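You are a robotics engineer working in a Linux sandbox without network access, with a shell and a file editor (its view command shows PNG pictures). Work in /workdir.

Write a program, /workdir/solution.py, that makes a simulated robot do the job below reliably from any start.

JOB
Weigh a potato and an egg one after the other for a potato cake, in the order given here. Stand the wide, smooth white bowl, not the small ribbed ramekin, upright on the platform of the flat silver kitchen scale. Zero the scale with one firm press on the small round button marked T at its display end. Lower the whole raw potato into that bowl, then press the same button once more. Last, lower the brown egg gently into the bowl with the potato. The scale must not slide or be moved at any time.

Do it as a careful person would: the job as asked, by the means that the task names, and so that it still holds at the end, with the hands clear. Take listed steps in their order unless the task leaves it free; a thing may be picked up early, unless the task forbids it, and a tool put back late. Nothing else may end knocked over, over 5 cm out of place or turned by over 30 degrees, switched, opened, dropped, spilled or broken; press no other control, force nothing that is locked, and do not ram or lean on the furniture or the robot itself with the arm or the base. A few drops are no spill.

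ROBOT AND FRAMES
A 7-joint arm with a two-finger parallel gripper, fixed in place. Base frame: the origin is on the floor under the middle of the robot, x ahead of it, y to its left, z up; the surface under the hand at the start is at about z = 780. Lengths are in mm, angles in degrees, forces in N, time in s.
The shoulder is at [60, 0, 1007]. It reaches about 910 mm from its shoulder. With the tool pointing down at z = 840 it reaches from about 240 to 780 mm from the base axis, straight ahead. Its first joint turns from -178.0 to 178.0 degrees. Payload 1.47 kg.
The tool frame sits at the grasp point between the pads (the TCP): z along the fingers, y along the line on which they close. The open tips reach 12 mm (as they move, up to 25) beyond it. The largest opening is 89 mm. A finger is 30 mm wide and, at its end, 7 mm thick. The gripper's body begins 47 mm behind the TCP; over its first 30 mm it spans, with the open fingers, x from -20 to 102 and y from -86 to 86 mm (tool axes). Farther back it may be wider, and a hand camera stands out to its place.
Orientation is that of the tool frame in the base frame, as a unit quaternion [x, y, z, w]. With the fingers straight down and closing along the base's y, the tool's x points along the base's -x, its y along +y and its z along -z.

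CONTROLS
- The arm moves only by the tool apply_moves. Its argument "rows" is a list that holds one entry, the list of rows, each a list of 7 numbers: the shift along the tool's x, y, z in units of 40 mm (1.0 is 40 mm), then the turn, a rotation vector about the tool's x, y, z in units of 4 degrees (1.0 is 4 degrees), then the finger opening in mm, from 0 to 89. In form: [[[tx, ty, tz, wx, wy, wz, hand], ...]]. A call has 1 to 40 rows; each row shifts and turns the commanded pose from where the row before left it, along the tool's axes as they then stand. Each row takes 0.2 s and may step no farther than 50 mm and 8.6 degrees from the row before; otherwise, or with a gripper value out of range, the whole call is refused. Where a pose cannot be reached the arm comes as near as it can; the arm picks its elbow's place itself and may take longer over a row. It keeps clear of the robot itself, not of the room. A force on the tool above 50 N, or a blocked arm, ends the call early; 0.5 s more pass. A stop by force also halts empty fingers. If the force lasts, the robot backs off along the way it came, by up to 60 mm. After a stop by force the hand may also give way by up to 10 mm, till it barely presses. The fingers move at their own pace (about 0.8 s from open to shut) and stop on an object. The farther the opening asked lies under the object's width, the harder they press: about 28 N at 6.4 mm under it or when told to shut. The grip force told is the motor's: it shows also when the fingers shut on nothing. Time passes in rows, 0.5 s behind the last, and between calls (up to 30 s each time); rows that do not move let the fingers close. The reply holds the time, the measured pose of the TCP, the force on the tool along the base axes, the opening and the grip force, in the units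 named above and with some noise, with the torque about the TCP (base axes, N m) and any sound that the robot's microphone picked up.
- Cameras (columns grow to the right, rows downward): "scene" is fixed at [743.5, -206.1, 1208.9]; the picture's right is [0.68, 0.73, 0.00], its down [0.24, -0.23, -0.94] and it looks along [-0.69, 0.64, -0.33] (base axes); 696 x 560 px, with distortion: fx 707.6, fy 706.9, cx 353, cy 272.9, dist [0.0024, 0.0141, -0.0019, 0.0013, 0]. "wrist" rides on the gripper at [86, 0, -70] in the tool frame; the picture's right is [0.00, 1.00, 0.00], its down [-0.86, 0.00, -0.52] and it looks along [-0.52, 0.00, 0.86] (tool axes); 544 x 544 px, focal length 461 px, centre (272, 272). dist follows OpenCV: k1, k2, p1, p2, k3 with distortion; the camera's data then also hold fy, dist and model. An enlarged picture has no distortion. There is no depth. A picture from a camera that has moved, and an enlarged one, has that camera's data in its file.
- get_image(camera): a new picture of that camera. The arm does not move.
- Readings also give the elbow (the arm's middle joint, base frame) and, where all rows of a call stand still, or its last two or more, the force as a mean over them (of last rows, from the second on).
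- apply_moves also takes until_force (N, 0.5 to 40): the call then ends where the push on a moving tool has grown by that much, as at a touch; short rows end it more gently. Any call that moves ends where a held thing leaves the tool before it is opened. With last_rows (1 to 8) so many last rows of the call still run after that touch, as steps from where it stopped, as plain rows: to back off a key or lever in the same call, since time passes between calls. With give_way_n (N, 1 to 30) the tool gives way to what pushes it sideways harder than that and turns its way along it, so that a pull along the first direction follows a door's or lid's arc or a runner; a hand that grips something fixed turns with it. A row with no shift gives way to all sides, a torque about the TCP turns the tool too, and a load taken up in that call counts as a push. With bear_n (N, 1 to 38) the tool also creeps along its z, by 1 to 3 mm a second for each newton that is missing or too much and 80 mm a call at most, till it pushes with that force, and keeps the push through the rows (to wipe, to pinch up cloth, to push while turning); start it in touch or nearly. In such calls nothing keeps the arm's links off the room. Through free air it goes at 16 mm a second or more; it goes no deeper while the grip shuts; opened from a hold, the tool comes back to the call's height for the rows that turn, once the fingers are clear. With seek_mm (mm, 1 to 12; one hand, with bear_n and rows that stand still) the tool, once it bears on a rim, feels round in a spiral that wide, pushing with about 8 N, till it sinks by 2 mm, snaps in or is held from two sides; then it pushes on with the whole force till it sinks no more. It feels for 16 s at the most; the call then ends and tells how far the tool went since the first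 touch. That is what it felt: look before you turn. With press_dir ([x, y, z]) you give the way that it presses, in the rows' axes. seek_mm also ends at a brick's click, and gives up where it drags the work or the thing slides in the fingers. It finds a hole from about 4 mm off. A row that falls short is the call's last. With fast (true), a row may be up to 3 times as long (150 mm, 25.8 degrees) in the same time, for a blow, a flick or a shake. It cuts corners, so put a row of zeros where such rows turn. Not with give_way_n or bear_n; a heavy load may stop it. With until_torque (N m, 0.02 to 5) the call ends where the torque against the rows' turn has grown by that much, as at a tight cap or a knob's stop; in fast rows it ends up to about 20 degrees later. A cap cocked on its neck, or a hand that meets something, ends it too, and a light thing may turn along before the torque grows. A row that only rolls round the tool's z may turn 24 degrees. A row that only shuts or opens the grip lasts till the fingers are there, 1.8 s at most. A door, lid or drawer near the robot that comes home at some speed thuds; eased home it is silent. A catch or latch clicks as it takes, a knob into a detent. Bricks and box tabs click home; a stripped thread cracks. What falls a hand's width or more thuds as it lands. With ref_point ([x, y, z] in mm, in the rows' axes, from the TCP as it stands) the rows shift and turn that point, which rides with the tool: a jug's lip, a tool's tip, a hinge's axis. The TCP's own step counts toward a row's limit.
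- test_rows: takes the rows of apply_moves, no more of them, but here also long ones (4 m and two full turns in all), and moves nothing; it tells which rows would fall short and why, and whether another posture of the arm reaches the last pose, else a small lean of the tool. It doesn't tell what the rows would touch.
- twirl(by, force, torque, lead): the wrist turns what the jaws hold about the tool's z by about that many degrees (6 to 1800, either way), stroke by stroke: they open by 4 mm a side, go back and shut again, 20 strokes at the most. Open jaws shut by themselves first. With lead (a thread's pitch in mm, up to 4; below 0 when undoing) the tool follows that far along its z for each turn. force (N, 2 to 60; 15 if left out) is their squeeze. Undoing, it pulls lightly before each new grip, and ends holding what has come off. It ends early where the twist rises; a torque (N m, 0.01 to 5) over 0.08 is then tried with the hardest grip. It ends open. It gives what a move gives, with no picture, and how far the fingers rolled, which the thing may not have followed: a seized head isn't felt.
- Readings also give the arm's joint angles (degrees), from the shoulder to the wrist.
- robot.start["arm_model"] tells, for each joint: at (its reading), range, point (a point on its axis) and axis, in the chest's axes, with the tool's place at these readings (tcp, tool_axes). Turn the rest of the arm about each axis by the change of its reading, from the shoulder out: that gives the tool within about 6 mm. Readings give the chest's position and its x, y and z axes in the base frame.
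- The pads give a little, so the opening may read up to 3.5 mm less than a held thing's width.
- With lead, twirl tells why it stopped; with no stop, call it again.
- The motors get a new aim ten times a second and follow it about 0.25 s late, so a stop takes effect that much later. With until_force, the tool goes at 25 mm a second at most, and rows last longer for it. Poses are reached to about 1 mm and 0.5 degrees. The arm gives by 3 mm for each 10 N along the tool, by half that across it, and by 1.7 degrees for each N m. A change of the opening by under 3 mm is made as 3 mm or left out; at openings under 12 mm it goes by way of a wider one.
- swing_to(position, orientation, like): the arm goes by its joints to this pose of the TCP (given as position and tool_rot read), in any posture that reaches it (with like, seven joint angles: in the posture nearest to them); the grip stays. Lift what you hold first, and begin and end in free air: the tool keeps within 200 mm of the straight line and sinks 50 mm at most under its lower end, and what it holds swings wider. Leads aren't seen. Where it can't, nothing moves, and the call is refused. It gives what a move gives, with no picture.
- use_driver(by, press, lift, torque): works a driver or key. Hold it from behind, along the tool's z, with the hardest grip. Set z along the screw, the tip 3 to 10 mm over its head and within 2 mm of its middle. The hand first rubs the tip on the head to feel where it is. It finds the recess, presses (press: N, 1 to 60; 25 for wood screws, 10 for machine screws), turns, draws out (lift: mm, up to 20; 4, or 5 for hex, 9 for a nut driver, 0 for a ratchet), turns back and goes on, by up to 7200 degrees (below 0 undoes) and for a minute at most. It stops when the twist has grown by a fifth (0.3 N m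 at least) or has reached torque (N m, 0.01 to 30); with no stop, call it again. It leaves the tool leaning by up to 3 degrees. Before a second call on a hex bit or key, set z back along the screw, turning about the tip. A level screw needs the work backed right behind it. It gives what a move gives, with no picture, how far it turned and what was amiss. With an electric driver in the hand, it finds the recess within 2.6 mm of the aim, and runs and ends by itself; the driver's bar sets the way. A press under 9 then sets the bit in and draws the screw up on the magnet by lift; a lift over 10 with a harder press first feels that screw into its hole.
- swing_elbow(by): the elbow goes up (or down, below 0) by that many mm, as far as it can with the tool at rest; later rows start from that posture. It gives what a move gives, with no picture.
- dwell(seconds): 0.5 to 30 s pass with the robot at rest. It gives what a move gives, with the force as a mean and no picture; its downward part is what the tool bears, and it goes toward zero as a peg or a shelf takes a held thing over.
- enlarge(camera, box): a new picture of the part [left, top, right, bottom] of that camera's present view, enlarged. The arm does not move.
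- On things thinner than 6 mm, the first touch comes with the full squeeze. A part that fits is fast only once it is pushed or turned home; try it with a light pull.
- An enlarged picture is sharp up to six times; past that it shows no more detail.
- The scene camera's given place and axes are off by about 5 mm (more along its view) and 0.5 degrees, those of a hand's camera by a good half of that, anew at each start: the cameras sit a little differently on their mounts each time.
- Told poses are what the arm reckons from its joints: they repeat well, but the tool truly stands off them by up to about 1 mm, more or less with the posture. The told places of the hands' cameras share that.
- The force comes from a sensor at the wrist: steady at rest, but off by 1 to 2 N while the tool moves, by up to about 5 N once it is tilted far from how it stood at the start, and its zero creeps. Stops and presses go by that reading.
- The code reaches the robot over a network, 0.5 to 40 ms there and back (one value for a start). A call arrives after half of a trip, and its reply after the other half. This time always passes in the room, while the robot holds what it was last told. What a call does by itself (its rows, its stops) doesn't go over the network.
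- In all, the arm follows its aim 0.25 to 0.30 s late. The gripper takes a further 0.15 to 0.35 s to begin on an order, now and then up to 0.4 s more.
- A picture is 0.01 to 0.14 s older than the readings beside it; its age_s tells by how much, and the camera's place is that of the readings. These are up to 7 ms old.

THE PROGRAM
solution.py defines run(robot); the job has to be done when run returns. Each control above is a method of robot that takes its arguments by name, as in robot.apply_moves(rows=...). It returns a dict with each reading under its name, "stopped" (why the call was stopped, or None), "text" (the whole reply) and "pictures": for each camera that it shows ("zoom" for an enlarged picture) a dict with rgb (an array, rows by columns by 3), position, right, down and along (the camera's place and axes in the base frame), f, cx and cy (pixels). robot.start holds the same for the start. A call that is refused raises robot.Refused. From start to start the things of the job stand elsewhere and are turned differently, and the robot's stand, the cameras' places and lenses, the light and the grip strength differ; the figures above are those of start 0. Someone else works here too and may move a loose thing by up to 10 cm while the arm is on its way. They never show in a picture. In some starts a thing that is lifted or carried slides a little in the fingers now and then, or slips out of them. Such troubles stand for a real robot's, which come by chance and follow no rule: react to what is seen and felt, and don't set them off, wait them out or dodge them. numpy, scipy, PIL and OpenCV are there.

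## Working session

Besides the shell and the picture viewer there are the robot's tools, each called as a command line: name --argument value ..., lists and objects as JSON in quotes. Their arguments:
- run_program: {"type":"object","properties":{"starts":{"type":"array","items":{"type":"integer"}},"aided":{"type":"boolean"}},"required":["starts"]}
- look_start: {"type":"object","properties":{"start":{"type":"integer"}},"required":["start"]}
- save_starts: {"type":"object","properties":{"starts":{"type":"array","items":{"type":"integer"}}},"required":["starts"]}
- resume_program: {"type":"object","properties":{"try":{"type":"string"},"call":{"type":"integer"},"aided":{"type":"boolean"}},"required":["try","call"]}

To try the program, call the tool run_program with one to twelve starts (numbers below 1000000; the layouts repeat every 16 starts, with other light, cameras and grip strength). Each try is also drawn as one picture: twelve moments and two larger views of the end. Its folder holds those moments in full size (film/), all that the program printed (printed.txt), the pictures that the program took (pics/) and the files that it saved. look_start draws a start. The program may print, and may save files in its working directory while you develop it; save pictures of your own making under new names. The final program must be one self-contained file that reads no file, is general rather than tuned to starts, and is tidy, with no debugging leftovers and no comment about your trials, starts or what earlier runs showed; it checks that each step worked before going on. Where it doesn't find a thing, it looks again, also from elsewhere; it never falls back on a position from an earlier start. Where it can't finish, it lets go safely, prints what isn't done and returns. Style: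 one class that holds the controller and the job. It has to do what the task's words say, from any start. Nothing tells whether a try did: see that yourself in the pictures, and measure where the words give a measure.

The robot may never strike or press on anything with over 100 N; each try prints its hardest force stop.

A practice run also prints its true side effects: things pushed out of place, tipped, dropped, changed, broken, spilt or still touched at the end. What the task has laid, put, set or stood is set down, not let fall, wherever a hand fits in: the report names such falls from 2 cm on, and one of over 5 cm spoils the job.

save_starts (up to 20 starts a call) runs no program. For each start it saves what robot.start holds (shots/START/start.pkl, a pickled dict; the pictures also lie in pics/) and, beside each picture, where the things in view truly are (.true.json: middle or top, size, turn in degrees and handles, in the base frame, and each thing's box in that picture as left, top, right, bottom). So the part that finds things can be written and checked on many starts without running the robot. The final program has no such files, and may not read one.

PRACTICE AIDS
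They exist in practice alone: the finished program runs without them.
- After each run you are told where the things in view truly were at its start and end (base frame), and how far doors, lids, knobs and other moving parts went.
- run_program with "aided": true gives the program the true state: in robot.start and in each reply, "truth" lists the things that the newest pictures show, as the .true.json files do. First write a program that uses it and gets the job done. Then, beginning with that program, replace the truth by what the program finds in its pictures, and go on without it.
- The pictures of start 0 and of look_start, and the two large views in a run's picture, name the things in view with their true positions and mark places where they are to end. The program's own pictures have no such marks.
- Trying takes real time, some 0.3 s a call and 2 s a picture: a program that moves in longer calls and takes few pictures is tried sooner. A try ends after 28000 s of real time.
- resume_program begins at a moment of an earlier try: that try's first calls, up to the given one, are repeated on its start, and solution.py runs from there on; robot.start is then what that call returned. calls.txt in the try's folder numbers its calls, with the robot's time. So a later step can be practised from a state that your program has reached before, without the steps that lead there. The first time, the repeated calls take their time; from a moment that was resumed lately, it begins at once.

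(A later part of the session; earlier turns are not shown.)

```bash
cd /workdir; cat dev/vision.py
```

```text
# ---------------------------------------------------------------- geometry

def heading(angle):
    return np.array([np.cos(np.radians(angle)), np.sin(np.radians(angle)), 0.0])


def angle_of(vector):
    return np.degrees(np.arctan2(vector[1], vector[0]))


def bearing(point):
    return angle_of(np.asarray(point)[:2] - SHOULDER[:2])


def apart(a, b):
    """Distance of two points, seen from above."""
    return float(np.hypot(a[0] - b[0], a[1] - b[1]))


def at_height(point, z):
    return np.array([point[0], point[1], z], float)


def turn(axis, angle):
    return Rotation.from_rotvec(np.radians(angle) * np.asarray(axis, float))


def tool(yaw, pitch=0.0):
    """Fingers down, the hand camera facing along yaw; pitch tips its gaze toward the vertical."""
    return turn(UP, yaw) * TOOL_DOWN * turn([0, 1, 0], pitch)


def yaw_of(rotation):
    quat = (rotation * TOOL_DOWN.inv()).as_quat()
    return np.degrees(2 * np.arctan2(quat[2], quat[3]))


def angle_between(a, b):
    return np.degrees((a.inv() * b).magnitude())


def wrist_roll(point, yaw):
    """About what the last joint reads with the tool at this point and yaw."""
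    return (bearing(point) - yaw) % 360 - 180


def reachable(position, rotation):
    """Whether the arm takes this pose with some room left in its joints."""
    along, outward = rotation.apply(UP), heading(bearing(position))
    across = outward - along * (outward @ along)
    wrist = position - WRIST_BEHIND * along - WRIST_ASIDE * across / np.linalg.norm(across)
    return (ARM_SPAN[0] < np.linalg.norm(wrist - SHOULDER) < ARM_SPAN[1]
            and abs(wrist_roll(position, yaw_of(rotation))) < 150)


def tip_reach(opening):
    """How far the fingertips stand beyond the TCP."""
    return float(np.interp(opening, [0, 25, 45, 66, 89], [23.5, 24.0, 22.5, 19.0, 12.0]))


def on_scale(scale, spot, z):
    return at_height(scale.at + spot[0] * heading(scale.yaw) + spot[1] * heading(scale.yaw + 90), z)


# ---------------------------------------------------------------- room for the hand

def hand_points(opening):
    """Points on the fingers, their links, the gripper's body and the camera, in tool axes."""
    finger = [(x, y, back) for x in (-15, -7, 0, 7, 15) for y in (0, 7) for back in (0, 6, 12, 20, 30, 40)]
    finger += [(x, y, back) for x in (-8, 0, 8)
               for y, back in ((13, 9), (13, 16), (13, 26), (19, 43), (27, 50), (35, 57), (43, 63), (50, 70))]
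    points = [(x, opening / 2 + y, tip_reach(opening) - back) for x, y, back in finger]
    points += [(x, y, -44) for x in (-24, 0, 24) for y in (0, 25, 50)]
    points += [(-55, 15, -84), (78, 15, -77), (100, 15, -64), (116, 15, -84)]
    return np.concatenate([points, np.multiply(points, [1, -1, 1])])


def solid(core, profile):
    """All that lies under a profile of (distance from a level core rectangle, height)."""
    out, height = np.mgrid[0:160:0.5, -100:100:0.5]
    inside = height < np.interp(out, *np.transpose(profile), right=-np.inf)
    field = ndimage.distance_transform_edt(~inside) - ndimage.distance_transform_edt(inside)
    return SimpleNamespace(core=core, distance=0.5 * field)


def dome(radius, height):
    return [(radius * np.sin(a), height * np.cos(a)) for a in np.linspace(0, np.pi / 2, 20)]


SOLIDS = {
    "scale": solid(np.divide(SCALE_SIZE, 2) - SCALE_CORNER, [(0, 0), (SCALE_CORNER, 0)]),
    "bowl": solid((0, 0), [(0, -59), (34, -59), (46, -47.5), (55.5, -38), (61.5, -28), (66, -18),
                           (69, -8), (70.5, 1), (75, 1)]),
    "ramekin": solid((0, 0), [(0, -37), (36, -37), (38, -32), (38.5, -8), (39.5, 1), (55, 1)]),
    "potato": solid((14, 0), dome(33, 27)),
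    "egg": solid((5, 0), dome(22, 25)),
}


def gap_to(name, thing, points):
    """How far each point keeps off that thing; below zero it is inside or under it."""
    offset = points - thing.at
    out = np.hypot(*(np.maximum(np.abs(offset @ heading(thing.yaw + 90 * axis)) - half, 0)
                     for axis, half in enumerate(SOLIDS[name].core)))
    return ndimage.map_coordinates(SOLIDS[name].distance, [2 * out, 2 * (offset[..., 2] + 100)],
                                   order=1, mode="nearest")


# ---------------------------------------------------------------- pictures

def project(picture, points):
    offset = np.asarray(points, float) - picture["position"]
    depth = np.maximum(offset @ picture["along"], 1e-3)
    return np.stack([picture["cx"] + picture["f"] * (offset @ picture["right"]) / depth,
                     picture["cy"] + picture["f"] * (offset @ picture["down"]) / depth], -1)


def sight_line(picture, pixel):
    return (picture["along"] + picture["right"] * (pixel[0] - picture["cx"]) / picture["f"]
            + picture["down"] * (pixel[1] - picture["cy"]) / picture["f"])


def on_plane(picture, pixel, z):
    line = sight_line(picture, pixel)
    return picture["position"] + line * (z - picture["position"][2]) / line[2]


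def remounted(picture, mount):
    """The picture with its camera shifted (mm) and turned (degrees) by mount, in its own axes."""
    axes = np.array([picture["right"], picture["down"], picture["along"]])
    right, down, along = Rotation.from_rotvec(mount[3:] @ axes, degrees=True).apply(axes)
    return dict(picture, position=picture["position"] + mount[:3] @ axes, right=right, down=down, along=along)


def unhidden(picture, position, rotation, opening):
    """The pixels that the fingers leave free."""
    free = np.ones(picture["rgb"].shape[:2], np.uint8)
    for side in (-1, 1):
        corners = [(x, side * (opening / 2 + y), z) for x in (-18, 18)
                   for y, z in ((-3, tip_reach(opening) + 3), (12, tip_reach(opening) + 3),
                                (-3, -35), (35, -35))]
        pixels = np.clip(project(picture, position + rotation.apply(corners)), -1e4, 1e4)
        cv2.fillConvexPoly(free, cv2.convexHull(pixels.astype(np.int32)), 0)
    return free


def plan_view(picture, centre, half, step, yaw=0.0):
    """The level square around centre as seen from straight above: colours, and where they hold.

    Columns run along yaw, rows along yaw + 90, step mm apart.
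    """
    count = int(half / step)
    ticks = np.arange(-count, count + 1) * step
    points = centre + ticks[None, :, None] * heading(yaw) + ticks[:, None, None] * heading(yaw + 90)
    pixels = project(picture, points).astype(np.float32)
    shrink = step * picture["f"] / np.linalg.norm(centre - picture["position"])
    rgb = cv2.GaussianBlur(picture["rgb"].astype(np.float32), (0, 0), max(0.6, 0.5 * shrink))
    colours = cv2.remap(rgb, pixels, None, cv2.INTER_LINEAR, borderMode=cv2.BORDER_REPLICATE)
    return colours, cv2.remap(picture["free"], pixels, None, cv2.INTER_NEAREST) > 0


# ---------------------------------------------------------------- things of a known outline

def rounded_box(size, corner, centre=(0.0, 0.0)):
    """Points around a rounded rectangle and their normals, as complex numbers."""
    normals = np.exp(1j * np.linspace(0, 2 * np.pi, 720, endpoint=False) + 1e-3j)
    path = (np.sign(normals.real) * (size[0] / 2 - corner)
            + 1j * np.sign(normals.imag) * (size[1] / 2 - corner) + corner * normals)
    path = np.append(path, path[0])
    length = np.append(0, np.cumsum(np.abs(np.diff(path))))
    points = np.interp(np.linspace(0, length[-1], 720, endpoint=False), length, path)
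    tangents = np.roll(points, -1) - np.roll(points, 1)
    return points + complex(*centre), -1j * tangents / np.abs(tangents)


def ring(radius, centre=(0.0, 0.0)):
    return rounded_box((2 * radius, 2 * radius), radius, centre)


BOWL_OUTLINE = [(ring(BOWL_RADIUS - 0.5), 1.0)]
RAMEKIN_OUTLINE = [(ring(RAMEKIN_RADIUS), 0.5), (ring(RAMEKIN_INSIDE), 0.5)]
PANEL_OUTLINE = [(rounded_box(DISPLAY_SIZE, 0.5, DISPLAY_AT), 0.7), (ring(BUTTON_RADIUS, BUTTON_AT), 0.3)]
SCALE_OUTLINE = [(rounded_box(SCALE_SIZE, SCALE_CORNER), 0.6)] + [(p, 0.4 * w) for p, w in PANEL_OUTLINE]


def edge_field(colours, valid):
    """Edge directions as doubled angles, of length 1 for any clear edge and 0 for none."""
    tone = np.sqrt(colours + 8)
    gradient = cv2.Sobel(tone, -1, 1, 0, scale=1 / 8) + 1j * cv2.Sobel(tone, -1, 0, 1, scale=1 / 8)
    field = (gradient ** 2).mean(2) / ((np.abs(gradient) ** 2).mean(2) + 0.1 ** 2)
    return (field * ndimage.binary_erosion(valid, iterations=2)).astype(np.complex64)


def peak_shift(before, peak, after):
    return 0.5 * (before - after) / min(before - 2 * peak + after, -1e-9)


def match_outline(picture, outline, centre, within, step, yaws=(0.0,)):
    """Where near centre, and at which yaw, a level outline best follows the picture's edges."""
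    extent = max(np.abs(points).max() for (points, _), _ in outline)
    field = edge_field(*plan_view(picture, centre, within + extent + 4 * step, step))
    size, middle, span = fft.next_fast_len(len(field)), len(field) // 2, int(within / step) + 1
    spectrum = fft.fft2(field, (size, size))
    window = slice(middle - span, middle + span + 1)
    best = None
    for yaw in yaws:
        spin = np.exp(1j * np.radians(yaw))
        kernel = np.zeros((size, size), np.complex64)
        for (points, normals), weight in outline:
            cells = points * spin / step
            for dx, dy in ((0, 0), (0, 1), (1, 0), (1, 1)):
                col, row = np.floor(cells.real).astype(int) + dx, np.floor(cells.imag).astype(int) + dy
                share = (1 - np.abs(cells.real - col)) * (1 - np.abs(cells.imag - row))
                np.add.at(kernel, (row, col), share * weight * (normals * spin) ** 2 / len(points))
        scores = fft.ifft2(spectrum * np.conj(fft.fft2(kernel))).real[window, window]
        row, col = np.add(np.unravel_index(scores[1:-1, 1:-1].argmax(), (2 * span - 1,) * 2), 1)
        if best is None or scores[row, col] > best.score:
            shift = np.clip([peak_shift(*scores[row, col - 1:col + 2]),
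                             peak_shift(*scores[row - 1:row + 2, col])], -1, 1)
            offset = (np.array([col, row]) - span + shift) * step
            best = SimpleNamespace(at=centre + [*offset, 0], yaw=yaw, score=float(scores[row, col]))
    return best


def find_scale(picture, near, within):
    rough = match_outline(picture, SCALE_OUTLINE, at_height(near, PLATFORM), within, 3.5, range(0, 360, 3))
    yaws = np.add.outer([rough.yaw, rough.yaw + 180], np.arange(-3, 3.1, 0.75)).ravel()
    return match_outline(picture, SCALE_OUTLINE, rough.at, 8, 1.5, yaws)


def find_panel(picture, scale):
    """The scale once more, from its display and button alone, where it is thought to be."""
    return match_outline(picture, PANEL_OUTLINE, scale.at, 12, 0.7, scale.yaw + np.arange(-2, 2.1, 0.5))


def digits_shown(picture, scale):
    """How many digits the display shows, from the width of its centred text; None if unreadable."""
    step = 0.4
    colours, valid = plan_view(picture, on_scale(scale, DISPLAY_AT, PLATFORM), 28, step, scale.yaw)
    middle = len(valid) // 2
    band = slice(middle - int(4 / step), middle + int(7 / step))
    grey = colours[band].mean(2)
    blank = ndimage.grey_closing(grey, size=(1, int(6 / step)))
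    inked = (np.flatnonzero((grey < 0.9 * blank).mean(0) > 0.35) - middle) * step
    if not valid[band].all() or len(inked) < 10 or abs(inked[0] + inked[-1]) > 12:
        return None
    return 1 + max(0, round((2 * np.abs(inked).max() - 29) / 10.5))


def find_bowl(picture, near, within):
    """The wide white bowl, by its rim at the height of near."""
    rough = match_outline(picture, BOWL_OUTLINE, near, within, 2.5)
    bowl = match_outline(picture, BOWL_OUTLINE, rough.at, 5, 1.0)
    bowl.score = rough.score
    return bowl


# ---------------------------------------------------------------- food

def food_outlines(colours, valid, step, kind):
    """Closed patches of a warm colour and a likely size, cut out at many levels."""
    red, green, blue = np.moveaxis(colours, -1, 0)
    warmth, redness = (red - blue) / (red + blue + 20), (red - green) / (red + green + 20)
    disc = cv2.getStructuringElement(cv2.MORPH_ELLIPSE, (int(22 / step) | 1,) * 2)
    least, most = (np.pi / 4 * length * width / step ** 2 for length, width in zip(kind.length, kind.width))
    masks = [warmth > level for level in np.arange(0.04, 0.6, 0.03)]
    masks += [redness > level for level in np.arange(0.05, 0.26, 0.015)]
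    masks += [red - blue > level for level in 10 * 1.25 ** np.arange(12)]
    for mask in masks:
        patches = ndimage.binary_fill_holes(mask & valid).astype(np.uint8)
        patches = cv2.morphologyEx(patches, cv2.MORPH_OPEN, disc)
        for contour in cv2.findContours(patches, cv2.RETR_EXTERNAL, cv2.CHAIN_APPROX_NONE)[0]:
            if least < cv2.contourArea(contour) < 1.3 * most:
                yield contour


def find_food(picture, name, near, within):
    """The best oval of that food's size and colour whose middle is as high as near, or None."""
    kind = FOOD[name]
    step = 2.0 if within > 150 else 1.0 if within > 40 else 0.5
    colours, valid = plan_view(picture, near, within + 0.7 * kind.length[1], step)
    red, green, blue = np.moveaxis(colours, -1, 0)
    tints = np.array([red - blue, 2 * (red - green)]) / np.sqrt(red + blue + 20)
    best = None
    for contour in food_outlines(colours, valid, step, kind):
        moments = cv2.moments(contour)
        middle = np.array([moments["m10"], moments["m01"]]) / moments["m00"]
        at = near + [*((middle - len(valid) // 2) * step), 0]
        spread = np.array([[moments["mu20"], moments["mu11"]],
                           [moments["mu11"], moments["mu02"]]]) * 4 / moments["m00"]
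        rim = contour[:, 0] - middle
        misfit = np.std(np.sqrt(np.einsum("ni,ij,nj->n", rim, np.linalg.inv(spread), rim)))
        slant = (at - picture["position"])[:2] / (picture["position"][2] - at[2])
        shape = spread * step ** 2 - kind.half_height ** 2 * np.outer(slant, slant)
        squares, axes = np.linalg.eigh(shape)
        width, length = 2 * np.sqrt(np.maximum(squares, 0)) + step
        if not (kind.length[0] < length < kind.length[1] and kind.width[0] < width < kind.width[1]
                and misfit < 0.07 and apart(at, near) < within):
            continue
        outward = rim / np.linalg.norm(rim, axis=1, keepdims=True) * max(2.5, 3 / step)
        inner, outer = (np.array([ndimage.map_coordinates(tint, (middle + rim + side * outward).T[::-1],
                                                          order=1, mode="nearest") for tint in tints])
                        for side in (-1, 1))
        seen = ndimage.map_coordinates(valid, (middle + rim + outward).T[::-1], order=0)
        contrast = np.sort((inner - outer).max(0) * seen)
        score = contrast[:len(contrast) * 2 // 3].mean() / max(np.median(inner[0]), 3.0) * (1 - 5 * misfit)
        if best is None or score > best.score:
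            best = SimpleNamespace(at=at, yaw=angle_of(axes[:, 1]), length=length, width=width,
                                   score=float(score))
    return best
```

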